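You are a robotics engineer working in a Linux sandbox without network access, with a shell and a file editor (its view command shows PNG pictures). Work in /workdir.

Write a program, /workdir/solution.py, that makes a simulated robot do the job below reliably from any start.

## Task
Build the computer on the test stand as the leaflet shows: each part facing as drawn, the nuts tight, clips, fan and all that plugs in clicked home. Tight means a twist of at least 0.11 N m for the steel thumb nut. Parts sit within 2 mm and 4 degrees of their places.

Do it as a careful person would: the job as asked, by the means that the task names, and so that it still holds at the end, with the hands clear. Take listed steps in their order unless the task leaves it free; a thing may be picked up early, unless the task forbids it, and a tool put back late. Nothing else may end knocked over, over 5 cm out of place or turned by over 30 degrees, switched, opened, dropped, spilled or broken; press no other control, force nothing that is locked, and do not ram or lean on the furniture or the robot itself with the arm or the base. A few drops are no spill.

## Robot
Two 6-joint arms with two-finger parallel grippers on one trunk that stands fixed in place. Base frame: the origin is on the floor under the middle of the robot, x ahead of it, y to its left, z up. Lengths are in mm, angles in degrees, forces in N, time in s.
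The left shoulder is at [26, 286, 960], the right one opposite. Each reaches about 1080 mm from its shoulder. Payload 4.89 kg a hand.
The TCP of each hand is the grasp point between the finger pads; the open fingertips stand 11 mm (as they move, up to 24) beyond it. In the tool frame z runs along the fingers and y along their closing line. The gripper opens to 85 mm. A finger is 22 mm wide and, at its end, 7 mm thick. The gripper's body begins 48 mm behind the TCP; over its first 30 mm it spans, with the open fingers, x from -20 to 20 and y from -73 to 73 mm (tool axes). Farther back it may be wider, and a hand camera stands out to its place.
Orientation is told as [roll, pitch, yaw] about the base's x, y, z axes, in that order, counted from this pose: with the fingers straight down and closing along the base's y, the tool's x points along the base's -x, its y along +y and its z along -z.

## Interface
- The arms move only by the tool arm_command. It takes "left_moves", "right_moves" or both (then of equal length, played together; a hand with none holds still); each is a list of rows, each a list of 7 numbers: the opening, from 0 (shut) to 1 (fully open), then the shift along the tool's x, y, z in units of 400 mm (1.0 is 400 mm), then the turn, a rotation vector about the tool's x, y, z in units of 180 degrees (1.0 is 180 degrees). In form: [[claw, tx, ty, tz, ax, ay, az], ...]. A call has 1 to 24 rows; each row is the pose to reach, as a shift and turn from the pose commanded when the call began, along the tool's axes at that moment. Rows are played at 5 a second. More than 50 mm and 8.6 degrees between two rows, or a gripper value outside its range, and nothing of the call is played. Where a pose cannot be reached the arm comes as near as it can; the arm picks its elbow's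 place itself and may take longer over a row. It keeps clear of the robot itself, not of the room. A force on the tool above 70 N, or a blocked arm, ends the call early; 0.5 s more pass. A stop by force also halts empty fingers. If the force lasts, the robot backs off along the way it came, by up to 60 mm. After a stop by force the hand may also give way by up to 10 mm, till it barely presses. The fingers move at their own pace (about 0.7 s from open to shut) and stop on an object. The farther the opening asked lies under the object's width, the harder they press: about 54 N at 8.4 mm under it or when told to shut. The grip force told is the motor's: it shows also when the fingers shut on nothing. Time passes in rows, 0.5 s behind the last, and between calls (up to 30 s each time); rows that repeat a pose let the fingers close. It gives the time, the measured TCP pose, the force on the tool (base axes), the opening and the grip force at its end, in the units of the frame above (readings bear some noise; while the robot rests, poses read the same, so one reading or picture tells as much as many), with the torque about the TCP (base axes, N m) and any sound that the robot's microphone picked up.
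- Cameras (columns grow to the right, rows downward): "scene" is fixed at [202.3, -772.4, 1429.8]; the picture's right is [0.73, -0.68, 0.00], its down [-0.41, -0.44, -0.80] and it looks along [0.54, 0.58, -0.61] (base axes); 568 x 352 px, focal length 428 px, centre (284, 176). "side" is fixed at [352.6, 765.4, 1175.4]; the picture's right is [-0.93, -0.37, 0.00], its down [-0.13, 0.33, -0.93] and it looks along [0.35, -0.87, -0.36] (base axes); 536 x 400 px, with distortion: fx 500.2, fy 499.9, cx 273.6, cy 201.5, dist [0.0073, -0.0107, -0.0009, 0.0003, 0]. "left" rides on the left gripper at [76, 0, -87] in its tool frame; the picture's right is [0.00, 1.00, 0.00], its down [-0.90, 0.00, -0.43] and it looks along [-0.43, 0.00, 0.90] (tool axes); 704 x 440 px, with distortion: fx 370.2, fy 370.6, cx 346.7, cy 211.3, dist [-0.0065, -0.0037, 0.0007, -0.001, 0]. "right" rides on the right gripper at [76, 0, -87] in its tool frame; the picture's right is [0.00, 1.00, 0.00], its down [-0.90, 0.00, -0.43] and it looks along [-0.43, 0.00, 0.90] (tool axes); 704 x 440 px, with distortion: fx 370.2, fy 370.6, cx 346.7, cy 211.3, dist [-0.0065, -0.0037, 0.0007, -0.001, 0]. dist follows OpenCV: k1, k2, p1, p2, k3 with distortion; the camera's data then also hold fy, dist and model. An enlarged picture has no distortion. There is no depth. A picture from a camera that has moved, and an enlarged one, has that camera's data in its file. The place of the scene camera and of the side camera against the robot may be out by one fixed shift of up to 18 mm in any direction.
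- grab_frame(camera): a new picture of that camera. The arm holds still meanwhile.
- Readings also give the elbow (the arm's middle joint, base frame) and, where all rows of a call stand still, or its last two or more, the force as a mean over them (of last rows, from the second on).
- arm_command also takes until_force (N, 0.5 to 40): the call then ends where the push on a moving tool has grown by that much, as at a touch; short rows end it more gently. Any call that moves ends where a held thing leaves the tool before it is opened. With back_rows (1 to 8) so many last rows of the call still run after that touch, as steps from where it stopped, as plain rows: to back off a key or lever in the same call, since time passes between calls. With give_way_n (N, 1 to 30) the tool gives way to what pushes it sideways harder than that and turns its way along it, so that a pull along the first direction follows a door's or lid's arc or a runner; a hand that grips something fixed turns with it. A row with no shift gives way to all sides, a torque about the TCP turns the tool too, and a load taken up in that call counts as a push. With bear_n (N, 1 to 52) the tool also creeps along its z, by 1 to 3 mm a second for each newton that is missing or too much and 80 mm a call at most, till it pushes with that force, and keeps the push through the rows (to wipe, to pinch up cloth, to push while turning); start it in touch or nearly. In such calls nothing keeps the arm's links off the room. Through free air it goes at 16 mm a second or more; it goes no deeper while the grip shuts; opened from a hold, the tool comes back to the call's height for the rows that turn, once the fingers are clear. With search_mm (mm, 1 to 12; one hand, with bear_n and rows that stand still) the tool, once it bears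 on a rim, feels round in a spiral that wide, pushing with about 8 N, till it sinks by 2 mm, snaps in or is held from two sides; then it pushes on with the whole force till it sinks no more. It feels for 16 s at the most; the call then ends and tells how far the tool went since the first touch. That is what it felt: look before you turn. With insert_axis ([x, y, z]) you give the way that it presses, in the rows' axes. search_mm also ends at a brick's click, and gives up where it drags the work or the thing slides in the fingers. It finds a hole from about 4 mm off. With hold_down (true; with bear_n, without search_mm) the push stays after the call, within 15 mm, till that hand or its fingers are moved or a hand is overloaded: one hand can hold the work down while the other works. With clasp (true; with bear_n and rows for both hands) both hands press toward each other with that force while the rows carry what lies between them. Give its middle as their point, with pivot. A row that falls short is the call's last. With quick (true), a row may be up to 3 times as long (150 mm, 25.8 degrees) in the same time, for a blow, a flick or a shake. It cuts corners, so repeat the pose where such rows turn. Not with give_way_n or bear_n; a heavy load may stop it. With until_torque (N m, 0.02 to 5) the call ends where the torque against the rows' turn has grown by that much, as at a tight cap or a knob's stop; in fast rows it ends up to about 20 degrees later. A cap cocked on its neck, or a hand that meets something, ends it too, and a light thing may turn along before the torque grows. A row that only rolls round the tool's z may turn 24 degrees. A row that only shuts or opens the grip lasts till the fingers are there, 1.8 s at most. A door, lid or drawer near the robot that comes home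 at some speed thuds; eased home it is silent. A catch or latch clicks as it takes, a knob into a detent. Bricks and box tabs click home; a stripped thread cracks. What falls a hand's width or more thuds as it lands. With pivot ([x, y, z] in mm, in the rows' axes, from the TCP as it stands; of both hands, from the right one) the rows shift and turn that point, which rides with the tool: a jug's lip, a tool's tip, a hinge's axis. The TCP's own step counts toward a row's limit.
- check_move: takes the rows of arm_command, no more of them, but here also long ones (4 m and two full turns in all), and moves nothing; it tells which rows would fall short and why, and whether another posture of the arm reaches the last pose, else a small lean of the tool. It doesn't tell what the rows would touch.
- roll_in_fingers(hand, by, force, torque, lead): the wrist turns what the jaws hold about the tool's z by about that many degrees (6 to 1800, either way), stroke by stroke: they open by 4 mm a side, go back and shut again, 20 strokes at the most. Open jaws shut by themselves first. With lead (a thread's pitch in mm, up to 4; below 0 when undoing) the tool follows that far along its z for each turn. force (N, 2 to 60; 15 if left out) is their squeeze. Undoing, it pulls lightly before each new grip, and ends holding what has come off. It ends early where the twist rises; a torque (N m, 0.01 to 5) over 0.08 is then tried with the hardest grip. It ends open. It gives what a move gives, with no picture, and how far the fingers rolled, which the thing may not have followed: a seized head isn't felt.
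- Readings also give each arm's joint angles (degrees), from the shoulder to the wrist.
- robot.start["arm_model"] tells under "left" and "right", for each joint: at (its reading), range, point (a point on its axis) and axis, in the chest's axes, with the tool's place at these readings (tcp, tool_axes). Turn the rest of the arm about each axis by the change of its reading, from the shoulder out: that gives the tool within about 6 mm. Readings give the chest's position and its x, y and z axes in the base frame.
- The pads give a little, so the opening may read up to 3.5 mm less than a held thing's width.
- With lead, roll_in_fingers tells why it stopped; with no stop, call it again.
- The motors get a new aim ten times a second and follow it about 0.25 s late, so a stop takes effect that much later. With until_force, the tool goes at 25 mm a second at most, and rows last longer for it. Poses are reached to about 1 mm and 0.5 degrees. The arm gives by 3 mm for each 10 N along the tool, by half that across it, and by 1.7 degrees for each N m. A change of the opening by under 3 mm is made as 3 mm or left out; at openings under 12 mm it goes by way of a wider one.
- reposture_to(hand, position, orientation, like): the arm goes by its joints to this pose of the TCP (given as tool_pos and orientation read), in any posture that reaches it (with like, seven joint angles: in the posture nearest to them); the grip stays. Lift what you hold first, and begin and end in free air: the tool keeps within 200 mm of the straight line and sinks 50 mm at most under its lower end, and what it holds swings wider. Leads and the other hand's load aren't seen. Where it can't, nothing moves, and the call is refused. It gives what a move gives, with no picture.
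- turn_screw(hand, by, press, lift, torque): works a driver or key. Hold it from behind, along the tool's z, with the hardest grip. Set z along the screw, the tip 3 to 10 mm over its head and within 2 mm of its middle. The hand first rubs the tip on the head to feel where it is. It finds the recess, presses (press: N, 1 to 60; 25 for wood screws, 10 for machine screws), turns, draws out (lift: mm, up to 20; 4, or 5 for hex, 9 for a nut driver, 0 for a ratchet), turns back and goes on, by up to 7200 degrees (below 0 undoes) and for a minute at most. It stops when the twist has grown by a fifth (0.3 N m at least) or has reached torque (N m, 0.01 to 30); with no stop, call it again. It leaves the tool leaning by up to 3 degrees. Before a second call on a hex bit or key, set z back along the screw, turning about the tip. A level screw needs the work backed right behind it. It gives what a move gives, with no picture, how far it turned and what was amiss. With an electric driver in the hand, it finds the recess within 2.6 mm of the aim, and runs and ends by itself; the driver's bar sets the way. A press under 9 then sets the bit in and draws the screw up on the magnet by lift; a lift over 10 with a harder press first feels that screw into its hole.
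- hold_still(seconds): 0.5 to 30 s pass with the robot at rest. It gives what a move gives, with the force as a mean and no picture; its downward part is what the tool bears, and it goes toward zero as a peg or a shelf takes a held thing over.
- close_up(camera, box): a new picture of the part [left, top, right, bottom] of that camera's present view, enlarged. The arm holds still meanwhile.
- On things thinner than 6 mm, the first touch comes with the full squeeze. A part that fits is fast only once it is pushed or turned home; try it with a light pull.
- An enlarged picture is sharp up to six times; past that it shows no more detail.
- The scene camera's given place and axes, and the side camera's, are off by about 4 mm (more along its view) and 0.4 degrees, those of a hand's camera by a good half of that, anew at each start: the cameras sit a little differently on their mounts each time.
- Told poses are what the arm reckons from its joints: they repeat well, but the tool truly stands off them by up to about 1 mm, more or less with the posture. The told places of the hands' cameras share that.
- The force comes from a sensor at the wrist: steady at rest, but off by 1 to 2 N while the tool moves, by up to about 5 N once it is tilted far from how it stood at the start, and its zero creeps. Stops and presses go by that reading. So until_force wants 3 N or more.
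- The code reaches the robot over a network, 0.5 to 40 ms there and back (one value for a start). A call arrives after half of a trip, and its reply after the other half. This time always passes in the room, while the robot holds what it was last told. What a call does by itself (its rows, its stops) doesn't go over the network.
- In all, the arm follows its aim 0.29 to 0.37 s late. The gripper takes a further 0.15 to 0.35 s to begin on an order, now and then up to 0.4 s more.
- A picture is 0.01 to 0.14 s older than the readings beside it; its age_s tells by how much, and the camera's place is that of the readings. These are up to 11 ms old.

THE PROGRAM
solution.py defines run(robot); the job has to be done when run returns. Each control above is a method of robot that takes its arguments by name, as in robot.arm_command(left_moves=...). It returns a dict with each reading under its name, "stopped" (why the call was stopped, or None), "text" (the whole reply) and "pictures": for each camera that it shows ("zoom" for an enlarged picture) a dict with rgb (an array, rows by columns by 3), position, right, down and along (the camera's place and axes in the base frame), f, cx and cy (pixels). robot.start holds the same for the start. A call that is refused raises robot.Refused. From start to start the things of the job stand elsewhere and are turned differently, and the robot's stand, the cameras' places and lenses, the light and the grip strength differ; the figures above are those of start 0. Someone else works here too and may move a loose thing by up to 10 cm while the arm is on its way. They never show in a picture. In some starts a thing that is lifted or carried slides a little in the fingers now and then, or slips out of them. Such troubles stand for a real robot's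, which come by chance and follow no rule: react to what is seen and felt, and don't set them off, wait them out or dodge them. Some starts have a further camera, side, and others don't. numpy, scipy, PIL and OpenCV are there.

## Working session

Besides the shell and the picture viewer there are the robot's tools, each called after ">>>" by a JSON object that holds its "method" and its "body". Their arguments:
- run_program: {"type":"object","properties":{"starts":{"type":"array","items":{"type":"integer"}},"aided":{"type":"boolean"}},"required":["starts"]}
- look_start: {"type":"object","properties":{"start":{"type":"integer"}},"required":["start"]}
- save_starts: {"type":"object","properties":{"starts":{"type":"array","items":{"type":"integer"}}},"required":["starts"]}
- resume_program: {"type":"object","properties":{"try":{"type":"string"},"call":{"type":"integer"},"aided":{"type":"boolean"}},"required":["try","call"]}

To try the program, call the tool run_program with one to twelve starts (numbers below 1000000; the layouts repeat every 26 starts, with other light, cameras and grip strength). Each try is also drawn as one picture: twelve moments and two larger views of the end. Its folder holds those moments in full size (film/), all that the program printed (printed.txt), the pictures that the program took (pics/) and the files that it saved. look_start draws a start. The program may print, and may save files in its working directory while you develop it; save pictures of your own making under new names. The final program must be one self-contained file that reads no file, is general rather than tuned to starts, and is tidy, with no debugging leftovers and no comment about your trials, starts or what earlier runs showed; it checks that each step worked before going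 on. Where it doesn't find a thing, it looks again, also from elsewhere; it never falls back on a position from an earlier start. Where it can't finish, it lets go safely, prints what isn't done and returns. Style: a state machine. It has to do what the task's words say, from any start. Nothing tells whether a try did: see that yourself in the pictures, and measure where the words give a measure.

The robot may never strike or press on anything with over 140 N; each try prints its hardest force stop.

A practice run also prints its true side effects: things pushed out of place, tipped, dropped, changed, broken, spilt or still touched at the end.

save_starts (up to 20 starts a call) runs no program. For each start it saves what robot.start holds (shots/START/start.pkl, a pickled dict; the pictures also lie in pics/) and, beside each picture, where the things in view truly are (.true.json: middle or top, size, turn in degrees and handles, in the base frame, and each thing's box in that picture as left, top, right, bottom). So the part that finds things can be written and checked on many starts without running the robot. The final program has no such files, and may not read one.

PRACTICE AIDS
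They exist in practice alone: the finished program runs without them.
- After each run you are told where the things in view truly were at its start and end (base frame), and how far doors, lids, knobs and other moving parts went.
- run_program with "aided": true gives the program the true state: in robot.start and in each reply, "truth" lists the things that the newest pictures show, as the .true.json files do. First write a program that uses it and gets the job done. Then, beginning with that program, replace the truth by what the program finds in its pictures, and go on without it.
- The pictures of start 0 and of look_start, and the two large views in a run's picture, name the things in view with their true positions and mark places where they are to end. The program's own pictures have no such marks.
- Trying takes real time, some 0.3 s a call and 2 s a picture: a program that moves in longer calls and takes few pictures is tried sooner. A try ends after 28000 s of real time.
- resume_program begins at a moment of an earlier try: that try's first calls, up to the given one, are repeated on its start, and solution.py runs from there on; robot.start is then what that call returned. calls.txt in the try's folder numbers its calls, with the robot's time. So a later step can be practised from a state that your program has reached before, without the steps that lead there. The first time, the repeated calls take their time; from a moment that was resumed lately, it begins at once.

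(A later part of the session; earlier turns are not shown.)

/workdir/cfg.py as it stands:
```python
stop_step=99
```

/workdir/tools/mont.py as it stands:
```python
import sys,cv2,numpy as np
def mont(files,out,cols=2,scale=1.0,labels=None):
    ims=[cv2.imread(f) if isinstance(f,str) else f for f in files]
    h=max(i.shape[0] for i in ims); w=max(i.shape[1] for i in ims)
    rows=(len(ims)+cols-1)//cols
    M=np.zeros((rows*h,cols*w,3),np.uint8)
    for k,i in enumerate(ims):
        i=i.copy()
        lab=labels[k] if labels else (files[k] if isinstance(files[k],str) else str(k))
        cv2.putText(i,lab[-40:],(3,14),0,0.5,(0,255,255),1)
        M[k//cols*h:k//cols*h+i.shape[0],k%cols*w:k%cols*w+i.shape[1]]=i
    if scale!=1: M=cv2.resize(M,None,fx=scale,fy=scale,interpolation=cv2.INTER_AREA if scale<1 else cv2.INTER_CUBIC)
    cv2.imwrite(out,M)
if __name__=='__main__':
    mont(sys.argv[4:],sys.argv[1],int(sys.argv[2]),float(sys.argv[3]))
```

>>> {"method": "run_program", "body": {"starts": [0,1,2,3,4,6,8,11,12,13]}}

```text
start 0: the program ran to its end; ended at 2239 s after 926 calls; force stops 0; side effects: none; picture: runs/030_start0/film.png
truly, at the start (base frame, mm): mainboard middle [836.0, 263.0, 766.0], turned 94.0 degrees; processor middle [699.0, 20.0, 756.0], turned 1.0 degrees; finned cooler middle [685.0, -168.0, 758.0], turned 89.0 degrees; steel thumb nut middle [649.0, 299.0, 745.0], turned 78.0 degrees; steel thumb nut middle [627.0, -105.0, 745.0], turned 45.0 degrees; steel thumb nut middle [637.0, 115.0, 745.0], turned 32.0 degrees; steel thumb nut middle [632.0, -62.0, 745.0], turned 166.0 degrees; storage stick middle [693.0, -298.0, 745.0], turned -86.0 degrees; cooler clip middle [807.0, -142.0, 752.0], turned 101.0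 degrees; cooler clip middle [638.0, 160.0, 746.0], turned 169.0 degrees; cooler fan middle [676.0, -454.0, 747.0], turned 30.0 degrees; desktop memory module middle [890.0, -453.0, 764.0], turned -90.0 degrees; desktop memory module middle [890.0, -491.0, 764.0], turned -90.0 degrees; power module middle [924.0, -538.0, 745.0], turned -109.0 degrees; network card middle [1029.0, -461.0, 744.0], turned -151.0 degrees; graphics card middle [719.0, -553.0, 748.0], turned -20.0 degrees
truly, at the end (base frame, mm): mainboard middle [866.0, -121.0, 773.0], turned -90.0 degrees; processor middle [914.0, -98.0, 767.0], turned -90.0 degrees; finned cooler middle [913.0, -98.0, 788.0], turned -90.0 degrees; steel thumb nut middle [948.0, -223.0, 765.0], turned -56.0 degrees; steel thumb nut middle [948.0, -17.0, 765.0], turned 91.0 degrees; steel thumb nut middle [782.0, -223.0, 765.0], turned 145.0 degrees; steel thumb nut middle [782.0, -17.0, 765.0], turned -166.0 degrees; storage stick middle [864.0, -81.0, 767.0], turned -90.0 degrees; cooler clip middle [914.0, -53.0, 793.0], turned 141.0 degrees; cooler clip middle [914.0, -145.0, 793.0], turned -15.0 degrees; cooler fan middle [913.0, -98.0, 809.0], turned 90.0 degrees; desktop memory module middle [666.0, -171.0, 743.0], turned 115.0 degrees; desktop memory module middle [890.0, -491.0, 764.0], turned -90.0 degrees; power module middle [924.0, -538.0, 745.0], turned -109.0 degrees; network card middle [1029.0, -461.0, 744.0], turned -151.0 degrees; graphics card middle [719.0, -553.0, 748.0], turned -20.0 degrees
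step 11 calls 926 t 2239 real 2288 cpu 47 mem 262

start 1: the program ran to its end; ended at 364 s after 176 calls; force stops 0; side effects: none; picture: runs/030_start1/film.png
truly, at the start (base frame, mm): mainboard middle [866.0, 203.0, 769.0], turned -90.0 degrees; processor middle [711.0, 21.0, 756.0], turned 15.0 degrees; finned cooler middle [680.0, -163.0, 758.0], turned -180.0 degrees; steel thumb nut middle [663.0, 156.0, 757.0], turned 120.0 degrees; steel thumb nut middle [657.0, 288.0, 745.0], turned -19.0 degrees; steel thumb nut middle [744.0, 115.0, 757.0], turned 90.0 degrees; steel thumb nut middle [880.0, -108.0, 751.0], turned -22.0 degrees; storage stick middle [648.0, -66.0, 745.0], turned -102.0 degrees; cooler clip middle [778.0, 56.0, 746.0], turned -116.0 degrees; cooler clip middle [837.0, -191.0, 752.0], turned -97.0 degrees; cooler fan middle [672.0, -414.0, 747.0], turned -155.0 degrees; desktop memory module middle [890.0, -453.0, 764.0], turned -90.0 degrees; desktop memory module middle [890.0, -491.0, 764.0], turned -90.0 degrees; power module middle [706.0, -329.0, 745.0], turned 37.0 degrees; network card middle [934.0, -174.0, 750.0], turned -171.0 degrees; graphics card middle [725.0, -271.0, 757.0], turned -2.0 degrees
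truly, at the end (base frame, mm): mainboard middle [866.0, 203.0, 769.0], turned -90.0 degrees; processor middle [711.0, 21.0, 756.0], turned 15.0 degrees; finned cooler middle [680.0, -163.0, 758.0], turned -180.0 degrees; steel thumb nut middle [663.0, 156.0, 757.0], turned 120.0 degrees; steel thumb nut middle [657.0, 288.0, 745.0], turned -19.0 degrees; steel thumb nut middle [744.0, 115.0, 757.0], turned 90.0 degrees; steel thumb nut middle [880.0, -108.0, 751.0], turned -22.0 degrees; storage stick middle [648.0, -66.0, 745.0], turned -102.0 degrees; cooler clip middle [778.0, 56.0, 746.0], turned -116.0 degrees; cooler clip middle [837.0, -191.0, 752.0], turned -97.0 degrees; cooler fan middle [672.0, -414.0, 747.0], turned -155.0 degrees; desktop memory module middle [890.0, -453.0, 764.0], turned -90.0 degrees; desktop memory module middle [890.0, -491.0, 764.0], turned -90.0 degrees; power module middle [711.0, -74.0, 745.0], turned 59.0 degrees; network card middle [934.0, -174.0, 750.0], turned -171.0 degrees; graphics card middle [727.0, -271.0, 757.0], turned 0.0 degrees
step 0 calls 176 t 364 real 327 cpu 29 mem 214

start 2: the program ran to its end; ended at 1300 s after 532 calls; force stops 0; side effects: none; picture: runs/030_start2/film.png
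truly, at the start (base frame, mm): mainboard middle [885.0, 155.0, 769.0], turned -90.0 degrees; processor middle [690.0, 4.0, 756.0], turned -3.0 degrees; finned cooler middle [663.0, -100.0, 758.0], turned -90.0 degrees; steel thumb nut middle [887.0, -117.0, 751.0], turned 159.0 degrees; steel thumb nut middle [767.0, 187.0, 745.0], turned -64.0 degrees; steel thumb nut middle [684.0, 327.0, 745.0], turned -120.0 degrees; steel thumb nut middle [627.0, 28.0, 745.0], turned 48.0 degrees; storage stick middle [701.0, -306.0, 745.0], turned -92.0 degrees; cooler clip middle [750.0, 29.0, 746.0], turned 65.0 degrees; cooler clip middle [768.0, 233.0, 746.0], turned -136.0 degrees; cooler fan middle [675.0, -208.0, 747.0], turned 158.0 degrees; desktop memory module middle [890.0, -453.0, 764.0], turned -90.0 degrees; desktop memory module middle [890.0, -491.0, 764.0], turned -90.0 degrees; power module middle [662.0, -407.0, 745.0], turned 160.0 degrees; network card middle [670.0, -545.0, 744.0], turned 176.0 degrees; graphics card middle [816.0, -142.0, 754.0], turned 93.0 degrees
truly, at the end (base frame, mm): mainboard middle [865.0, -121.0, 773.0], turned -90.0 degrees; processor middle [690.0, 4.0, 756.0], turned -3.0 degrees; finned cooler middle [663.0, -100.0, 758.0], turned -90.0 degrees; steel thumb nut middle [782.0, -17.0, 765.0], turned 162.0 degrees; steel thumb nut middle [948.0, -17.0, 765.0], turned -138.0 degrees; steel thumb nut middle [684.0, 327.0, 745.0], turned -120.0 degrees; steel thumb nut middle [627.0, 28.0, 745.0], turned 48.0 degrees; storage stick middle [701.0, -306.0, 745.0], turned -92.0 degrees; cooler clip middle [750.0, 29.0, 746.0], turned 65.0 degrees; cooler clip middle [768.0, 233.0, 746.0], turned -136.0 degrees; cooler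 fan middle [675.0, -208.0, 747.0], turned 158.0 degrees; desktop memory module middle [890.0, -453.0, 764.0], turned -90.0 degrees; desktop memory module middle [890.0, -491.0, 764.0], turned -90.0 degrees; power module middle [662.0, -407.0, 745.0], turned 160.0 degrees; network card middle [670.0, -545.0, 744.0], turned 176.0 degrees; graphics card middle [885.0, -340.0, 762.0], turned 0.0 degrees
pen('start.pkl','wb')); D.job=Job(robot); D.job.run()
                                                                       ~~~~~~~~~^^
  File "solution.py", line 2580, in run
    state = getattr(self, state.name.lower())()
  File "solution.py", line 2832, in g
    r=f(*a,**k)
  File "solution.py", line 2728, in tighten
    self.way.arm = self.crew.tighten(self.thing, self.base)
    ^^^^^^^^^^^^
AttributeError: 'NoneType' object has no attribute 'arm' and no __dict__ for setting new attributes

step 2 calls 532 t 1300 real 1293 cpu 38 mem 248

start 3: the program ran to its end; ended at 353 s after 178 calls; force stops 0; side effects: none; picture: runs/030_start3/film.png
truly, at the start (base frame, mm): mainboard middle [883.0, 263.0, 766.0], turned -180.0 degrees; processor middle [697.0, -3.0, 756.0], turned 5.0 degrees; finned cooler middle [693.0, -106.0, 758.0], turned -92.0 degrees; steel thumb nut middle [767.0, 75.0, 747.0], turned -75.0 degrees; steel thumb nut middle [842.0, -42.0, 751.0], turned 102.0 degrees; steel thumb nut middle [909.0, -99.0, 751.0], turned 5.0 degrees; steel thumb nut middle [735.0, 289.0, 745.0], turned 105.0 degrees; storage stick middle [680.0, -366.0, 745.0], turned 91.0 degrees; cooler clip middle [685.0, 295.0, 746.0], turned 61.0 degrees; cooler clip middle [830.0, 40.0, 746.0], turned -111.0 degrees; cooler fan middle [682.0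, -245.0, 747.0], turned 139.0 degrees; desktop memory module middle [890.0, -453.0, 764.0], turned -90.0 degrees; desktop memory module middle [890.0, -491.0, 764.0], turned -90.0 degrees; power module middle [652.0, -366.0, 749.0], turned -179.0 degrees; network card middle [807.0, -175.0, 750.0], turned -136.0 degrees; graphics card middle [855.0, -577.0, 748.0], turned -27.0 degrees
truly, at the end (base frame, mm): mainboard middle [883.0, 263.0, 766.0], turned -180.0 degrees; processor middle [697.0, -3.0, 756.0], turned 5.0 degrees; finned cooler middle [693.0, -106.0, 758.0], turned -92.0 degrees; steel thumb nut middle [767.0, 75.0, 747.0], turned -75.0 degrees; steel thumb nut middle [638.0, -26.0, 745.0], turned 128.0 degrees; steel thumb nut middle [638.0, -178.0, 745.0], turned -111.0 degrees; steel thumb nut middle [735.0, 289.0, 745.0], turned 105.0 degrees; storage stick middle [680.0, -366.0, 745.0], turned 91.0 degrees; cooler clip middle [685.0, 295.0, 746.0], turned 61.0 degrees; cooler clip middle [830.0, 40.0, 746.0], turned -111.0 degrees; cooler fan middle [682.0, -245.0, 747.0], turned 139.0 degrees; desktop memory module middle [890.0, -453.0, 764.0], turned -90.0 degrees; desktop memory module middle [890.0, -491.0, 764.0], turned -90.0 degrees; power module middle [652.0, -366.0, 749.0], turned -179.0 degrees; network card middle [700.0, 142.0, 756.0], turned 91.0 degrees; graphics card middle [855.0, -577.0, 748.0], turned -27.0 degrees
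step 0 calls 178 t 353 real 299 cpu 23 mem 249

start 4: the program ran to its end; ended at 338 s after 163 calls; force stops 0; side effects: none; picture: runs/030_start4/film.png
truly, at the start (base frame, mm): mainboard middle [885.0, 155.0, 769.0], turned -90.0 degrees; processor middle [698.0, 21.0, 756.0], turned 27.0 degrees; finned cooler middle [654.0, -88.0, 758.0], turned -142.0 degrees; steel thumb nut middle [638.0, 159.0, 745.0], turned 152.0 degrees; steel thumb nut middle [764.0, 236.0, 745.0], turned -63.0 degrees; steel thumb nut middle [872.0, -115.0, 751.0], turned 176.0 degrees; steel thumb nut middle [833.0, -88.0, 751.0], turned -49.0 degrees; storage stick middle [700.0, -337.0, 745.0], turned -78.0 degrees; cooler clip middle [635.0, 279.0, 746.0], turned -36.0 degrees; cooler clip middle [707.0, 288.0, 746.0], turned -140.0 degrees; cooler fan middle [684.0, -194.0, 747.0], turned -79.0 degrees; desktop memory module middle [890.0, -453.0, 764.0], turned -90.0 degrees; desktop memory module middle [890.0, -491.0, 764.0], turned -90.0 degrees; power module middle [949.0, -259.0, 748.0], turned -90.0 degrees; network card middle [700.0, -571.0, 744.0], turned -44.0 degrees; graphics card middle [1039.0, -420.0, 748.0], turned 87.0 degrees
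truly, at the end (base frame, mm): mainboard middle [885.0, 155.0, 769.0], turned -90.0 degrees; processor middle [698.0, 21.0, 756.0], turned 27.0 degrees; finned cooler middle [654.0, -88.0, 758.0], turned -142.0 degrees; steel thumb nut middle [638.0, 159.0, 745.0], turned 152.0 degrees; steel thumb nut middle [764.0, 236.0, 745.0], turned -63.0 degrees; steel thumb nut middle [673.0, 85.0, 757.0], turned -161.0 degrees; steel thumb nut middle [637.0, -11.0, 745.0], turned 66.0 degrees; storage stick middle [700.0, -337.0, 745.0], turned -78.0 degrees; cooler clip middle [635.0, 279.0, 746.0], turned -36.0 degrees; cooler clip middle [707.0, 288.0, 746.0], turned -140.0 degrees; cooler fan middle [684.0, -194.0, 747.0], turned -79.0 degrees; desktop memory module middle [890.0, -453.0, 764.0], turned -90.0 degrees; desktop memory module middle [890.0, -491.0, 764.0], turned -90.0 degrees; power module middle [949.0, -259.0, 748.0], turned -90.0 degrees; network card middle [700.0, -571.0, 744.0], turned -44.0 degrees; graphics card middle [1039.0, -420.0, 748.0], turned 87.0 degrees
step 0 calls 163 t 338 real 312 cpu 28 mem 218

start 6: the program ran to its end; ended at 383 s after 190 calls; force stops 0; side effects: none; picture: runs/030_start6/film.png
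truly, at the start (base frame, mm): mainboard middle [924.0, 251.0, 768.0], turned -74.0 degrees; processor middle [701.0, 3.0, 756.0], turned -9.0 degrees; finned cooler middle [691.0, -134.0, 758.0], turned -170.0 degrees; steel thumb nut middle [831.0, -18.0, 751.0], turned 100.0 degrees; steel thumb nut middle [959.0, 45.0, 745.0], turned 83.0 degrees; steel thumb nut middle [887.0, -31.0, 751.0], turned 22.0 degrees; steel thumb nut middle [815.0, -174.0, 751.0], turned 101.0 degrees; storage stick middle [679.0, -358.0, 745.0], turned 30.0 degrees; cooler clip middle [639.0, -42.0, 746.0], turned 177.0 degrees; cooler clip middle [703.0, 295.0, 746.0], turned -34.0 degrees; cooler fan middle [685.0, -228.0, 747.0], turned -98.0 degrees; desktop memory module middle [890.0, -453.0, 764.0], turned -90.0 degrees; desktop memory module middle [890.0, -491.0, 764.0], turned -90.0 degrees; power module middle [1073.0, -397.0, 745.0], turned 164.0 degrees; network card middle [706.0, -454.0, 749.0], turned -56.0 degrees; graphics card middle [729.0, -548.0, 748.0], turned 172.0 degrees
truly, at the end (base frame, mm): mainboard middle [924.0, 251.0, 768.0], turned -74.0 degrees; processor middle [701.0, 3.0, 756.0], turned -9.0 degrees; finned cooler middle [691.0, -134.0, 758.0], turned -170.0 degrees; steel thumb nut middle [697.0, -56.0, 745.0], turned -172.0 degrees; steel thumb nut middle [959.0, 45.0, 745.0], turned 83.0 degrees; steel thumb nut middle [887.0, -36.0, 751.0], turned 16.0 degrees; steel thumb nut middle [637.0, 18.0, 745.0], turned 103.0 degrees; storage stick middle [679.0, -358.0, 745.0], turned 30.0 degrees; cooler clip middle [639.0, -42.0, 746.0], turned 177.0 degrees; cooler clip middle [703.0, 295.0, 746.0], turned -34.0 degrees; cooler fan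 middle [685.0, -228.0, 747.0], turned -98.0 degrees; desktop memory module middle [890.0, -453.0, 764.0], turned -90.0 degrees; desktop memory module middle [890.0, -491.0, 764.0], turned -90.0 degrees; power module middle [1073.0, -397.0, 745.0], turned 164.0 degrees; network card middle [706.0, -454.0, 749.0], turned -56.0 degrees; graphics card middle [729.0, -548.0, 748.0], turned 172.0 degrees
step 0 calls 190 t 383 real 336 cpu 23 mem 327

start 8: the program ran to its end; ended at 2185 s after 958 calls; force stops 0; side effects: none; picture: runs/030_start8/film.png
truly, at the start (base frame, mm): mainboard middle [873.0, 128.0, 769.0], turned -94.0 degrees; processor middle [689.0, -21.0, 756.0], turned -26.0 degrees; finned cooler middle [647.0, -134.0, 758.0], turned 146.0 degrees; steel thumb nut middle [628.0, -25.0, 745.0], turned -38.0 degrees; steel thumb nut middle [679.0, 253.0, 757.0], turned 111.0 degrees; steel thumb nut middle [802.0, -151.0, 751.0], turned 63.0 degrees; storage stick middle [685.0, -299.0, 745.0], turned 101.0 degrees; cooler clip middle [699.0, 302.0, 746.0], turned -30.0 degrees; cooler clip middle [645.0, 291.0, 746.0], turned -84.0 degrees; cooler fan middle [650.0, -443.0, 747.0], turned -92.0 degrees; desktop memory module middle [890.0, -453.0, 764.0], turned -90.0 degrees; desktop memory module middle [890.0, -491.0, 764.0], turned -90.0 degrees; power module middle [662.0, -526.0, 745.0], turned 170.0 degrees; network card middle [906.0, -141.0, 750.0], turned 158.0 degrees; graphics card middle [941.0, -352.0, 777.0], turned -90.0 degrees; diagnostic card middle [655.0, -380.0, 744.0], turned 174.0 degrees
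truly, at the end (base frame, mm): mainboard middle [865.0, -119.0, 773.0], turned -90.0 degrees; processor middle [912.0, -97.0, 767.0], turned -90.0 degrees; finned cooler middle [913.0, -97.0, 788.0], turned 90.0 degrees; steel thumb nut middle [948.0, -223.0, 765.0], turned -64.0 degrees; steel thumb nut middle [948.0, -17.0, 765.0], turned -150.0 degrees; steel thumb nut middle [782.0, -223.0, 765.0], turned 99.0 degrees; steel thumb nut middle [782.0, -17.0, 765.0], turned 15.0 degrees; storage stick middle [863.0, -79.0, 767.0], turned -90.0 degrees; cooler clip middle [913.0, -51.0, 793.0], turned 120.0 degrees; cooler clip middle [913.0, -143.0, 793.0], turned -111.0 degrees; cooler fan middle [913.0, -97.0, 809.0], turned 180.0 degrees; desktop memory module middle [665.0, -130.0, 743.0], turned 65.0 degrees; desktop memory module middle [890.0, -491.0, 764.0], turned -90.0 degrees; power module middle [662.0, -526.0, 745.0], turned 170.0 degrees; network card middle [699.0, 171.0, 756.0], turned 90.0 degrees; graphics card middle [941.0, -352.0, 777.0], turned -90.0 degrees
step 11 calls 958 t 2185 real 2160 cpu 63 mem 276

start 11: the program ran to its end; ended at 2435 s after 1090 calls; force stops 0; side effects: none; picture: runs/030_start11/film.png
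truly, at the start (base frame, mm): mainboard middle [885.0, 155.0, 769.0], turned -90.0 degrees; processor middle [702.0, 12.0, 756.0], turned 4.0 degrees; finned cooler middle [669.0, -91.0, 758.0], turned 54.0 degrees; steel thumb nut middle [737.0, 293.0, 745.0], turned 73.0 degrees; steel thumb nut middle [683.0, 155.0, 757.0], turned 37.0 degrees; steel thumb nut middle [833.0, -91.0, 751.0], turned 157.0 degrees; steel thumb nut middle [629.0, 219.0, 745.0], turned -131.0 degrees; storage stick middle [652.0, -375.0, 745.0], turned -97.0 degrees; cooler clip middle [769.0, 72.0, 746.0], turned -88.0 degrees; cooler clip middle [676.0, 303.0, 746.0], turned -73.0 degrees; cooler fan middle [682.0, -220.0, 747.0], turned -122.0 degrees; desktop memory module middle [844.0, -472.0, 764.0], turned -87.0 degrees; desktop memory module middle [846.0, -510.0, 764.0], turned -87.0 degrees; power module middle [885.0, -230.0, 751.0], turned -30.0 degrees; network card middle [1002.0, -451.0, 744.0], turned -36.0 degrees; graphics card middle [890.0, -369.0, 777.0], turned -87.0 degrees
truly, at the end (base frame, mm): mainboard middle [865.0, -120.0, 773.0], turned -90.0 degrees; processor middle [913.0, -97.0, 767.0], turned -89.0 degrees; finned cooler middle [913.0, -97.0, 788.0], turned 90.0 degrees; steel thumb nut middle [948.0, -223.0, 765.0], turned -32.0 degrees; steel thumb nut middle [948.0, -17.0, 765.0], turned 36.0 degrees; steel thumb nut middle [782.0, -17.0, 765.0], turned -59.0 degrees; steel thumb nut middle [782.0, -223.0, 765.0], turned -52.0 degrees; storage stick middle [863.0, -80.0, 767.0], turned -90.0 degrees; cooler clip middle [913.0, -51.0, 793.0], turned 121.0 degrees; cooler clip middle [914.0, -143.0, 793.0], turned -120.0 degrees; cooler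 fan middle [913.0, -97.0, 809.0], turned -90.0 degrees; desktop memory module middle [674.0, -113.0, 743.0], turned 36.0 degrees; desktop memory module middle [735.0, -482.0, 757.0], turned -153.0 degrees; power module middle [715.0, 106.0, 757.0], turned 180.0 degrees; network card middle [1002.0, -451.0, 744.0], turned -36.0 degrees; graphics card middle [890.0, -369.0, 777.0], turned -87.0 degrees
step 11 calls 1090 t 2435 real 2457 cpu 68 mem 276

start 12: the program ran to its end; ended at 492 s after 237 calls; force stops 0; side effects: wd nut is still touched; picture: runs/030_start12/film.png
truly, at the start (base frame, mm): mainboard middle [871.0, 164.0, 769.0], turned -96.0 degrees; processor middle [716.0, 13.0, 756.0], turned 0.0 degrees; finned cooler middle [680.0, -88.0, 758.0], turned -101.0 degrees; steel thumb nut middle [612.0, 211.0, 745.0], turned -51.0 degrees; steel thumb nut middle [898.0, -21.0, 751.0], turned -100.0 degrees; steel thumb nut middle [802.0, -38.0, 751.0], turned 44.0 degrees; steel thumb nut middle [833.0, -181.0, 751.0], turned -152.0 degrees; storage stick middle [661.0, -357.0, 745.0], turned 108.0 degrees; cooler clip middle [727.0, 297.0, 746.0], turned 160.0 degrees; cooler clip middle [952.0, -52.0, 752.0], turned -129.0 degrees; cooler fan middle [681.0, -209.0, 747.0], turned -161.0 degrees; desktop memory module middle [890.0, -453.0, 764.0], turned -90.0 degrees; desktop memory module middle [890.0, -491.0, 764.0], turned -90.0 degrees; power module middle [1041.0, -412.0, 745.0], turned -102.0 degrees; network card middle [850.0, -108.0, 750.0], turned 131.0 degrees; graphics card middle [858.0, -576.0, 748.0], turned 58.0 degrees
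truly, at the end (base frame, mm): mainboard middle [865.0, -120.0, 773.0], turned -90.0 degrees; processor middle [716.0, 13.0, 756.0], turned 0.0 degrees; finned cooler middle [680.0, -88.0, 758.0], turned -101.0 degrees; steel thumb nut middle [612.0, 211.0, 745.0], turned -51.0 degrees; steel thumb nut middle [898.0, -21.0, 751.0], turned -100.0 degrees; steel thumb nut middle [783.0, -19.0, 989.0], turned -97.0 degrees; steel thumb nut middle [637.0, -12.0, 745.0], turned 9.0 degrees; storage stick middle [661.0, -357.0, 745.0], turned 108.0 degrees; cooler clip middle [727.0, 297.0, 746.0], turned 160.0 degrees; cooler clip middle [677.0, 105.0, 759.0], turned -118.0 degrees; cooler fan middle [681.0, -209.0, 747.0], turned -161.0 degrees; desktop memory module middle [890.0, -453.0, 764.0], turned -90.0 degrees; desktop memory module middle [890.0, -491.0, 764.0], turned -90.0 degrees; power module middle [1041.0, -412.0, 745.0], turned -102.0 degrees; network card middle [701.0, 171.0, 756.0], turned 0.0 degrees; graphics card middle [858.0, -576.0, 748.0], turned 58.0 degrees
step 1 calls 237 t 492 real 461 cpu 31 mem 257

start 13: the program ran to its end; ended at 1686 s after 688 calls; force stops 1, the hardest at 70 N; side effects: none; picture: runs/030_start13/film.png
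truly, at the start (base frame, mm): mainboard middle [876.0, 173.0, 769.0], turned -92.0 degrees; processor middle [665.0, 5.0, 756.0], turned -16.0 degrees; finned cooler middle [712.0, -105.0, 758.0], turned -87.0 degrees; steel thumb nut middle [751.0, 310.0, 745.0], turned -119.0 degrees; steel thumb nut middle [640.0, 131.0, 745.0], turned 46.0 degrees; steel thumb nut middle [702.0, 195.0, 757.0], turned 1.0 degrees; steel thumb nut middle [655.0, -204.0, 745.0], turned -21.0 degrees; storage stick middle [667.0, -317.0, 745.0], turned -110.0 degrees; cooler clip middle [781.0, 18.0, 750.0], turned 110.0 degrees; cooler clip middle [753.0, -17.0, 750.0], turned -155.0 degrees; cooler fan middle [711.0, -204.0, 747.0], turned -7.0 degrees; desktop memory module middle [890.0, -453.0, 764.0], turned -90.0 degrees; desktop memory module middle [890.0, -491.0, 764.0], turned -90.0 degrees; power module middle [680.0, -466.0, 745.0], turned 166.0 degrees; network card middle [918.0, -254.0, 747.0], turned 176.0 degrees; graphics card middle [697.0, -355.0, 750.0], turned 52.0 degrees
truly, at the end (base frame, mm): mainboard middle [866.0, -120.0, 773.0], turned -90.0 degrees; processor middle [913.0, -98.0, 767.0], turned -91.0 degrees; finned cooler middle [712.0, -105.0, 758.0], turned -87.0 degrees; steel thumb nut middle [948.0, -223.0, 765.0], turned 146.0 degrees; steel thumb nut middle [782.0, -17.0, 765.0], turned -82.0 degrees; steel thumb nut middle [948.0, -17.0, 765.0], turned -161.0 degrees; steel thumb nut middle [782.0, -223.0, 765.0], turned -87.0 degrees; storage stick middle [667.0, -317.0, 745.0], turned -110.0 degrees; cooler clip middle [645.0, -146.0, 747.0], turned 119.0 degrees; cooler clip middle [729.0, 80.0, 759.0], turned -1.0 degrees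; cooler fan middle [711.0, -204.0, 747.0], turned -7.0 degrees; desktop memory module middle [890.0, -453.0, 764.0], turned -90.0 degrees; desktop memory module middle [890.0, -491.0, 764.0], turned -90.0 degrees; power module middle [680.0, -466.0, 745.0], turned 166.0 degrees; network card middle [666.0, -542.0, 744.0], turned 60.0 degrees; graphics card middle [697.0, -355.0, 750.0], turned 52.0 degrees
step 6 calls 688 t 1686 real 1552 cpu 40 mem 267
```

```bash
cd /workdir && cat > tools/sum.sh <<'E'
#!/bin/bash
# sum.sh RUN : troubles of each try
for d in runs/$1_start*; do echo "== $d"; grep -E ">>|STOP|REFUSED|Error|TXT" $d/log.txt | grep -v -E "fitted|heard: .*snap" | cut -c1-${2:-110} | awk '{k=$0; sub(/^\[[0-9]+\] /,"",k); if(k==p){n++}else{if(n)print "   x" n+1; print; n=0}; p=k} END{if(n)print "   x" n+1}'; done
E
chmod +x tools/sum.sh; tools/sum.sh 030
```

```text
== runs/030_start0
[824] >> insert: the memory module stands 12.0 mm over its seat
[838] >> insert: the memory module stands 12.2 mm over its seat
[850] >> insert: the memory module stands 11.6 mm over its seat
[862] >> insert: the memory module stands 6.0 mm over its seat
[874] >> insert: the memory module stands 14.9 mm over its seat
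[888] >> insert: the memory module stands 11.6 mm over its seat
[917] >> locate: no hand gets at the memory module
   x3
[925] >> not done: memory module, memory module, power module, network card, graphics card, diagnostic card, b
== runs/030_start1
[105] >> pick: the fingers did not shut on the part as planned
   x3
[159] >> locate: no hand gets at the graphics card
   x5
[175] >> not done: mainboard, thumb nut, thumb nut, thumb nut, thumb nut, processor, storage stick, cooler, co
== runs/030_start11
[250] >> insert: the thumb nut stands 3.3 mm over its seat
[260] >> insert: the thumb nut stands 3.7 mm over its seat
[532] >> insert: the thumb nut stands 3.0 mm over its seat
[685] >> insert: the cooler stands 13.7 mm over its seat
[775] >> insert: the cooler clip stands 11.5 mm over its seat
[788] >> insert: the cooler clip stands 11.9 mm over its seat
[800] >> insert: the cooler clip stands 12.3 mm over its seat
[812] >> insert: the cooler clip stands 11.7 mm over its seat
[922] >> insert: the memory module stands 12.3 mm over its seat
[935] >> insert: the memory module stands 12.8 mm over its seat
[947] >> insert: the memory module stands 12.3 mm over its seat
[960] >> insert: the memory module stands 5.1 mm over its seat
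[972] >> insert: the memory module stands 12.2 mm over its seat
[989] >> insert: the memory module stands 5.0 mm over its seat
[1010] >> pick: the fingers did not shut on the part as planned
[1036] >> insert: the memory module stands 12.2 mm over its seat
[1048] >> insert: the memory module stands 11.7 mm over its seat
[1060] >> insert: the memory module stands 12.1 mm over its seat
[1072] >> insert: the memory module stands 8.2 mm over its seat
[1084] >> insert: the memory module stands 14.9 mm over its seat
[1084] >> not done: memory module, memory module, power module, network card, graphics card, diagnostic card, 
== runs/030_start12
[134] STOP stopped in row 7 (right hand): the held thing left the tool; the commanded pose is now the measured
[134] >> pick: the right arm was stopped: stopped in row 7 (right hand): the held thing left the tool; the com
[225] >> insert: the thumb nut stands 5.6 mm over its seat
[226] >> carry: there is no free spot for the thumb nut
   x12
[237] >> not done: thumb nut, thumb nut, thumb nut, thumb nut, processor, storage stick, cooler, cooler clip, 
== runs/030_start13
[451] STOP stopped in row 4 (right hand): the held thing left the tool; the commanded pose is now the measured
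[451] >> insert: the right arm was stopped: stopped in row 4 (right hand): the held thing left the tool; the c
[606] STOP stopped in row 1 (right hand): the force on the tool passed its limit at 70 N (the readings are fro
[606] TXT stops so far: 1, the hardest at 70 N
[606] >> pick: the right arm was stopped: stopped in row 1 (right hand): the force on the tool passed its limi
[607] TXT stops so far: 1, the hardest at 70 N
   x49
[687] >> locate: no hand gets at the storage stick
[687] >> not done: storage stick, cooler, cooler clip, cooler clip, fan, memory module, memory module, power m
[688] TXT stops so far: 1, the hardest at 70 N
== runs/030_start2
[179] >> insert: the thumb nut stands 3.0 mm over its seat
[189] >> insert: the thumb nut stands 2.9 mm over its seat
[199] >> insert: the thumb nut stands 3.1 mm over its seat
[209] >> insert: the thumb nut stands 3.0 mm over its seat
[220] >> insert: the thumb nut stands 3.2 mm over its seat
[287] >> insert: the thumb nut stands 2.3 mm over its seat
[509] >> tighten: the nut does not get tight
AttributeError: 'NoneType' object has no attribute 'arm' and no __dict__ for setting new attributes
== runs/030_start3
[129] >> locate: the right arm fell short
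[133] >> pick: there is no clear way for the left arm
   x12
[177] >> not done: mainboard, thumb nut, thumb nut, thumb nut, thumb nut, processor, storage stick, cooler, co
== runs/030_start4
[138] >> locate: no hand gets at the power module
   x7
[162] >> not done: mainboard, thumb nut, thumb nut, thumb nut, thumb nut, processor, storage stick, cooler, co
== runs/030_start6
[131] >> locate: no hand gets at the thumb nut
[144] >> pick: the fingers did not shut on the part as planned
   x3
[176] >> locate: no hand gets at the thumb nut
   x4
[188] >> not done: mainboard, thumb nut, thumb nut, thumb nut, thumb nut, processor, storage stick, cooler, co
== runs/030_start8
[252] >> pick: the fingers did not shut on the part as planned
[524] >> insert: the thumb nut stands 4.0 mm over its seat
[538] >> insert: the thumb nut stands 3.5 mm over its seat
[680] >> insert: the cooler stands 15.1 mm over its seat
[693] >> insert: the cooler stands 3.0 mm over its seat
[706] >> insert: the cooler stands 15.3 mm over its seat
[719] >> insert: the cooler stands 12.1 mm over its seat
[874] >> insert: the memory module stands 12.6 mm over its seat
[886] >> insert: the memory module stands 11.7 mm over its seat
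[900] >> insert: the memory module stands 12.5 mm over its seat
[912] >> insert: the memory module stands 5.7 mm over its seat
[925] >> insert: the memory module stands 10.9 mm over its seat
[939] >> insert: the memory module stands 15.2 mm over its seat
[949] >> locate: no hand gets at the memory module
   x3
[957] >> not done: memory module, memory module, power module, network card, graphics card, diagnostic card, b
```

```bash
cd /workdir && sed -n '/step 11/,$p' runs/030_start0/log.txt | cut -c1-190 | head -90
```

```text
[803] CHOOSE  step 11 t=1998 cpu=38 
[803] LOCATE memory module step 11 t=1998 cpu=38 
[807]   relocate memory module True 0.58 [332.8  26.    7.5][-0.2 -0.5  0. ] moved [ 0.6  0.2 -0.7] err 
[807]   way_to_seat r8/t1/w6 in part [  0.  -19.   42.2][180.  -0. -90.] 0.7s
[807] PICK memory module step 11 t=2008 cpu=39 
[809]   pregrasp [-0.4 -0.4 -0.3] open 20.4
[810]   settle [-0.5  0.1 -0.5] [ 0.1 -0.  -0.2]
[811]   feel {'until_force': 6} False [-0.3  0.4 -0.2] F [ 1.4  0.  -0.3]
[812]   grips True 6.5 6.4
[813]   grips True 6.5 6.4
[813] CARRY memory module step 11 t=2020 cpu=40 
[813] INSERT memory module step 11 t=2020 cpu=40 r3/t0/w6 in part [  0.  -19.   42.2][180.  -0. -90.]
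[820]   register [-1.5  0.7  0.1] [-0.1  0.1 -0.1]
[820]   register [-0.6  0.9  0.5] [-0.1 -0.1 -0.1]
[820]   held 2 1.59 change in tool [-0.3 -0.8 -0.6] [ 1.5  0.4 -0. ]
[821]   settle [-0.3 -0.3  0.4] [0.1 0.1 0.3]
[822]   feel {'until_force': 4.0} True [ 0.2 -0.2 16. ] F [ 1.1  0.2 -0.6]
[822]   touch at [ 0.2 -0.2 12. ] F [ 1.1  0.2 -0.6]
[823]     at [ 0.2  0.  12. ] [-0.1  0.1 -0. ] F [1.  1.3 4.5]
[824]     at [ 0.1 -0.1 12.1] [-0.  0. -0.] F [ 2.7  1.6 -0.8]
[824]   left 12.0 F [ 2.7  1.6 -0.8]
[824] >> insert: the memory module stands 12.0 mm over its seat
[824] RECOVER memory module step 11 t=2043 cpu=40 
[825] CARRY memory module step 11 t=2044 cpu=40 
[825] INSERT memory module step 11 t=2044 cpu=40 r3/t2/w6 in part [  0.3 -19.6  41.6][178.5   0.4 -90.1]
[832]   register [-1.4  0.6  0.1] [-0.1  0.1 -0.1]
[832]   register [-1.3  1.1 -0.1] [ 0.1 -0.2  0.1]
[832]   held 2 1.66 change in tool [0.2 0.5 0. ] [-1.   0.1  0. ]
[835]   settle [-0.1  0.5 -0.1] [-0.3 -0.3 -0. ]
[836]   feel {'until_force': 4.0} True [-0.2  0.3 16.2] F [ 1.  -0.1 -1.1]
[836]   touch at [-0.2  0.3 12.2] F [ 1.  -0.1 -1.1]
[837]     at [-0.   0.  12.2] [ 0.1 -0.1 -0. ] F [-2.7  0.1  2.8]
[838]     at [-0.  -0.1 12.4] [0.2 0.  0.1] F [-1.6  0.8  0.4]
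[838]   left 12.2 F [-1.6  0.8  0.4]
[838] >> insert: the memory module stands 12.2 mm over its seat
[838] RECOVER memory module step 11 t=2067 cpu=41 
[839] CARRY memory module step 11 t=2069 cpu=41 
[839] INSERT memory module step 11 t=2069 cpu=41 r3/t1/w6 in part [  0.1 -19.4  41.5][179.4   0.4 -90. ]
[846]   register [-1.4  0.7 -0. ] [-0.1  0.1 -0.1]
[846]   register [-1.3  1.1 -0.1] [ 0.1 -0.2  0. ]
[846]   held 2 1.60 change in tool [-0.2 -0.1  0.2] [0.2 0.  0.1]
[847]   settle [-0.1 -0.3  0.1] [-0.2 -0.1 -0.1]
[848]   feel {'until_force': 4.0} True [ 0.3 -0.1 15.7] F [ 1.1 -0.3 -0.7]
[848]   touch at [ 0.3 -0.1 11.7] F [ 1.1 -0.3 -0.7]
[849]     at [ 0.5 -0.  11.6] [-0.3  0.1 -0.1] F [ 1.3 -2.2  3.9]
[850]     at [ 0.5 -0.  11.7] [-0.1  0.2 -0.1] F [ 2.6 -2.1 -0.2]
[850]   left 11.6 F [ 2.6 -2.1 -0.2]
[850] >> insert: the memory module stands 11.6 mm over its seat
[850] RECOVER memory module step 11 t=2090 cpu=42 
[851] CARRY memory module step 11 t=2092 cpu=42 
[851] INSERT memory module step 11 t=2092 cpu=42 r3/t1/w6 in part [  0.2 -19.6  41.7][179.3   0.4 -90. ]
[858]   register [-1.4  0.5  0.1] [-0.2  0.1 -0.1]
[858]   register [-0.8  1.4 -0.3] [ 0.1 -0.2  0. ]
[858]   held 2 1.65 change in tool [-0.1 -0.1 -0.5] [ 0.1 -0.2 -0.1]
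[859]   settle [ 0.5 -0.1  0.2] [0.3 0.  0. ]
[860]   feel {'until_force': 4.0} True [ 0.6 -0.1 10.2] F [ 0.4 -0.2 -0.5]
[860]   touch at [ 0.6 -0.1  6.2] F [ 0.4 -0.2 -0.5]
[861]     at [0.4 0.5 6. ] [-0.  -0.1  0. ] F [-1.  -0.4  5.1]
[862]     at [-0.4  0.   6. ] [-0.   0.1 -0.4] F [ 1.  -0.7 -0.2]
[862]   left 6.0 F [ 1.  -0.7 -0.2]
[862] >> insert: the memory module stands 6.0 mm over its seat
[862] RECOVER memory module step 11 t=2113 cpu=42 
[863] CARRY memory module step 11 t=2115 cpu=42 
[863] INSERT memory module step 11 t=2115 cpu=42 r3/t1/w6 in part [  0.1 -19.5  41.3][179.1   0.3 -90.1]
[870]   register [-1.5  0.6  0.1] [-0.1  0.1 -0.1]
[870]   register [-1.4  1.1 -0.1] [ 0.1 -0.1  0. ]
[870]   held 2 1.68 change in tool [0.2 0.3 0.5] [-0.5  0.1  0. ]
[871]   settle [-0.2  0.5  0. ] [ 0.2 -0.1  0.1]
[872]   feel {'until_force': 4.0} True [-0.2  0.5 19.1] F [ 0.3  0.2 -0.7]
[872]   touch at [-0.2  0.5 15.1] F [ 0.3  0.2 -0.7]
[873]     at [ 0.2  0.2 14.9] [-0.2 -0.2  0.2] F [-3.6  0.3  4.4]
[874]     at [ 0.6 -0.3 15.2] [-0.1 -0.2  0.2] F [-1.1 -0.1  0.3]
[874]   left 14.9 F [-1.1 -0.1  0.3]
[874] >> insert: the memory module stands 14.9 mm over its seat
[874] RECOVER memory module step 11 t=2135 cpu=43 
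[875] CARRY memory module step 11 t=2137 cpu=43 
[875] INSERT memory module step 11 t=2137 cpu=43 r3/t1/w6 in part [  0.1 -19.4  41.8][179.6   0.4 -90. ]
[882]   register [-1.5  0.4  0.1] [-0.1  0.1 -0.1]
[882]   register [-1.1  1.3 -0.3] [ 0.1 -0.1  0. ]
[882]   held 2 1.62 change in tool [-0.1 -0.1 -0.3] [ 0.3 -0.1  0. ]
[883]   settle [-0.3  0.  -0.1] [-0.1  0.   0.1]
[884]   feel {'until_force': 4.0} True [ 0.6  0.3 19.1] F [ 2.   0.1 -1.1]
[884]   touch at [ 0.6  0.3 15.1] F [ 2.   0.1 -1.1]
[885]     at [ 0.9 -0.7 13. ] [-0.1 -0.3  0.1] F [ 5.3 -0.3  0.3]
[886]     at [ 0.9 -0.7 12.1] [-0.1 -0.3  0.1] F [ 4.9 -0.1  2.6]
[887]     at [ 1.  -0.7 11.6] [-0.1 -0.2  0.1] F [ 5.8 -1.2  5.7]
[888]     at [ 0.8 -0.8 11.9] [-0.1 -0.5  0.1] F [ 5.4  0.3 -1. ]
[888]   left 11.6 F [ 5.4  0.3 -1. ]
[888] >> insert: the memory module stands 11.6 mm over its seat
[888] RECOVER memory module step 11 t=2159 cpu=43 
```

```bash
cd /workdir && ls runs/030_start0/o | tail -22; ls runs/030_start0/pics | tail -5
```

```text
0744_49_seat_cooler_clip.jpg
0758_50_seat_cooler_clip.jpg
0762_51_loc_fan.jpg
0764_52_pre_fan.jpg
0775_53_held_fan.jpg
0787_54_seat_fan.jpg
0803_55_seat_fan.jpg
0807_56_loc_memory_module.jpg
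0809_57_pre_memory_module.jpg
0820_58_held_memory_module.jpg
0832_59_held_memory_module.jpg
0846_60_held_memory_module.jpg
0858_61_held_memory_module.jpg
0870_62_held_memory_module.jpg
0882_63_held_memory_module.jpg
0898_64_loc_memory_module.jpg
0898_65_loc_diagnostic_card.jpg
0902_66_loc_diagnostic_card.jpg
0904_67_pre_diagnostic_card.jpg
0917_68_loc_memory_module.jpg
0921_69_loc_memory_module.jpg
0925_70_loc_memory_module.jpg
992_zoom.png
994_zoom.json
994_zoom.png
996_zoom.json
996_zoom.png
```

View /workdir/runs/030_start0/film.png

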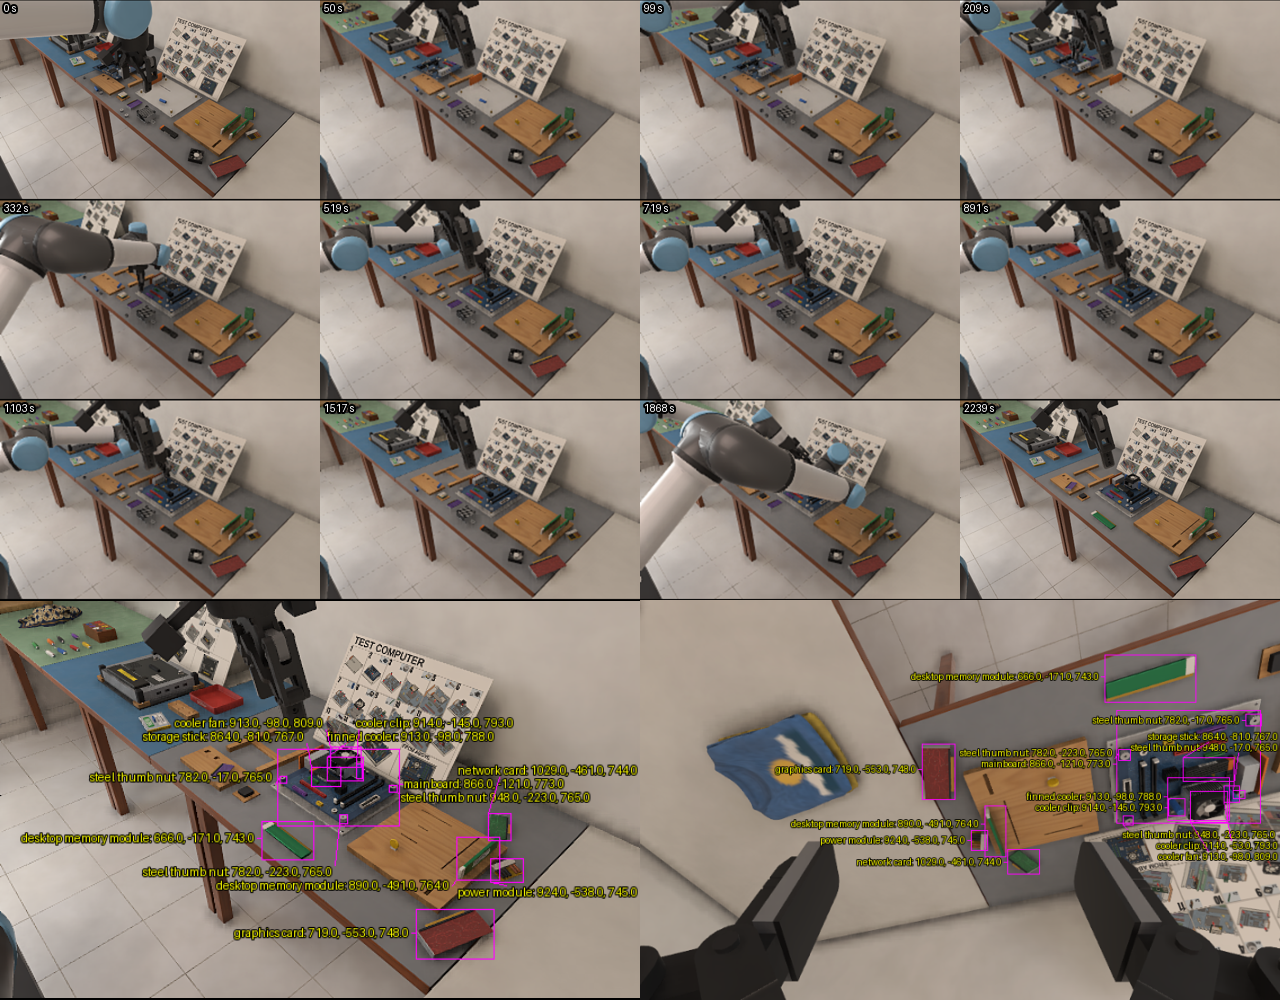

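```bash
cd /workdir && python tools/mont.py v/a.png 1 1 runs/030_start0/o/0820_58_held_memory_module.jpg runs/030_start0/o/0858_61_held_memory_module.jpg
```

```text
(no output)
```

View /workdir/v/a.png

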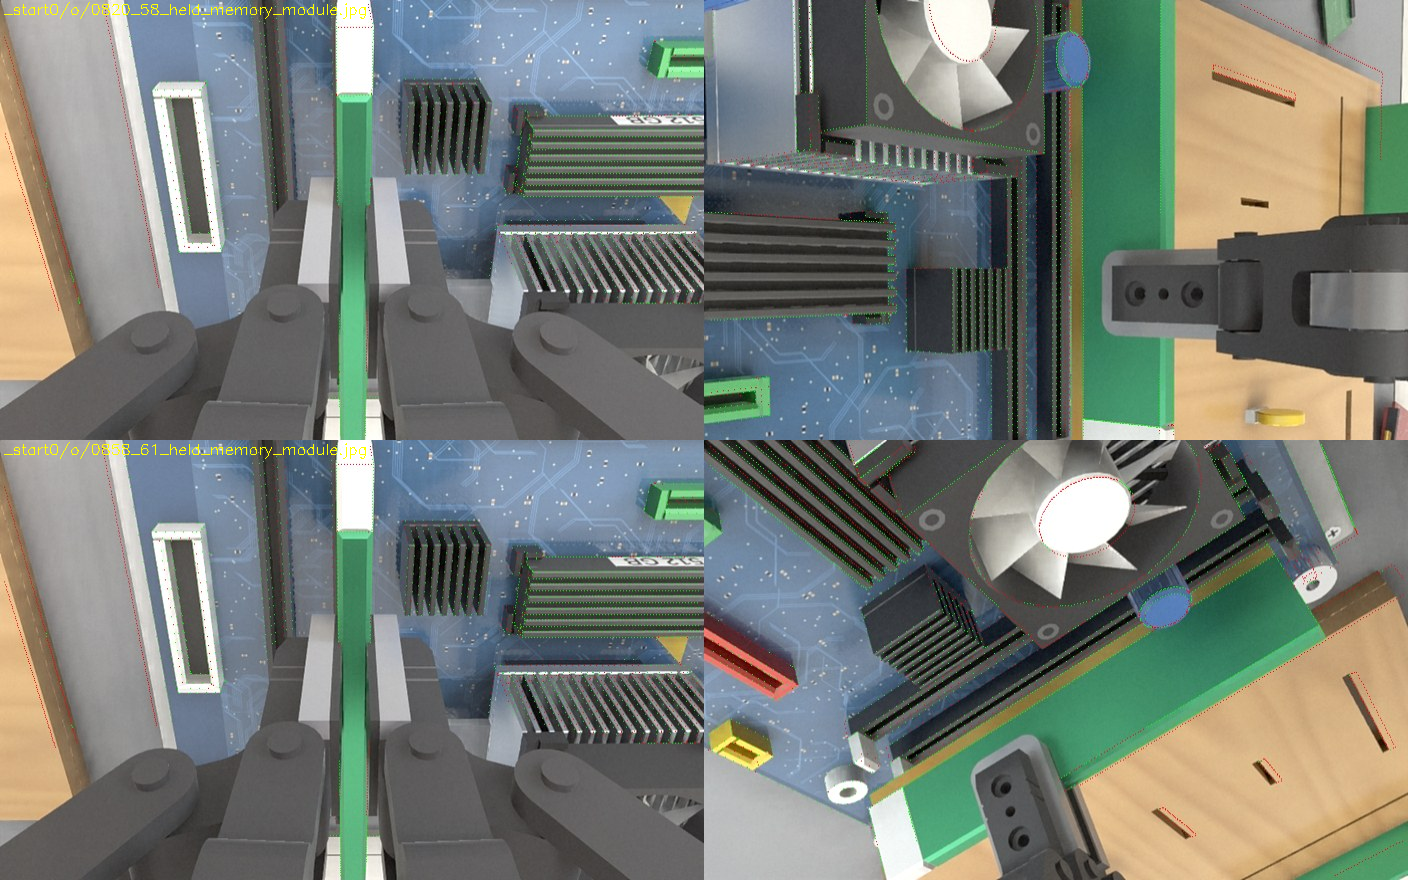

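```bash
cd /workdir && ls exp runs; grep -il "memory\|dimm" exp/* runs/0[0-2]*/solution.py | head -20; grep -i -n "snap" runs/0[01]*/printed.txt runs/02[0-7]*/printed.txt | head -20 | cut -c1-200
```

```text
exp:
base.py
dev.py
e1.py
e2.py
e3.py
e4.py
e5.py
e6.py
e7.py
e8.py
survey.py
wrap.py

runs:
003_start0
004_start0
005_start0
006_start0
006_start3
007_start0
007_start1
007_start2
007_start3
008_start1
009_start21
010_start0
010_start2
011_start0
011_start2
011_start8
012_start0
012_start9
013_start1
013_start10
013_start11
013_start12
013_start13
013_start2
013_start3
013_start4
013_start5
013_start6
013_start7
013_start8
014_start14
014_start15
014_start16
014_start17
014_start18
014_start19
014_start20
014_start21
014_start22
014_start23
014_start24
014_start25
015_start0
016_start0
017_start0
018_start0
019_start0
020_start0
021_start0
022_start0
023_start0
024_start0
025_start0
026_start0
027_start0
027_start2
028_start0
029_start0
029_start2
030_start0
030_start1
030_start11
030_start12
030_start13
030_start2
030_start3
030_start4
030_start6
030_start8
exp/base.py
exp/e7.py
exp/survey.py
runs/010_start0/solution.py
runs/010_start2/solution.py
runs/011_start0/solution.py
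runs/011_start2/solution.py
runs/011_start8/solution.py
runs/012_start0/solution.py
runs/012_start9/solution.py
runs/013_start1/solution.py
runs/013_start10/solution.py
runs/013_start11/solution.py
runs/013_start12/solution.py
runs/013_start13/solution.py
runs/013_start2/solution.py
runs/013_start3/solution.py
runs/013_start4/solution.py
runs/013_start5/solution.py
runs/013_start6/solution.py
runs/025_start0/printed.txt:15:  [257] bear 25 at [0.89 0.7  0.73] F [-5.4 -5.  24.6] T [ 0.    0.17 -0.02] dt 1.6 heard: snap
runs/025_start0/printed.txt:50:  [314] bear 25 at [ 0.12 -0.57  0.96] F [-3.9 -2.  23.7] T [-0.01  0.19 -0.02] dt 1.6 heard: snap
runs/025_start0/printed.txt:73:  [348] bear 35 at [-0.54 -0.5   2.22] F [-14.1  -2.1  27.6] T [0.13 0.22 0.04] dt 1.6 heard: snap
runs/025_start0/printed.txt:92:  [378] bear 16 at [0.37 0.73 1.6 ] F [-2.8 -4.1 17.2] T [0.02 0.12 0.02] dt 1.6 heard: snap
```

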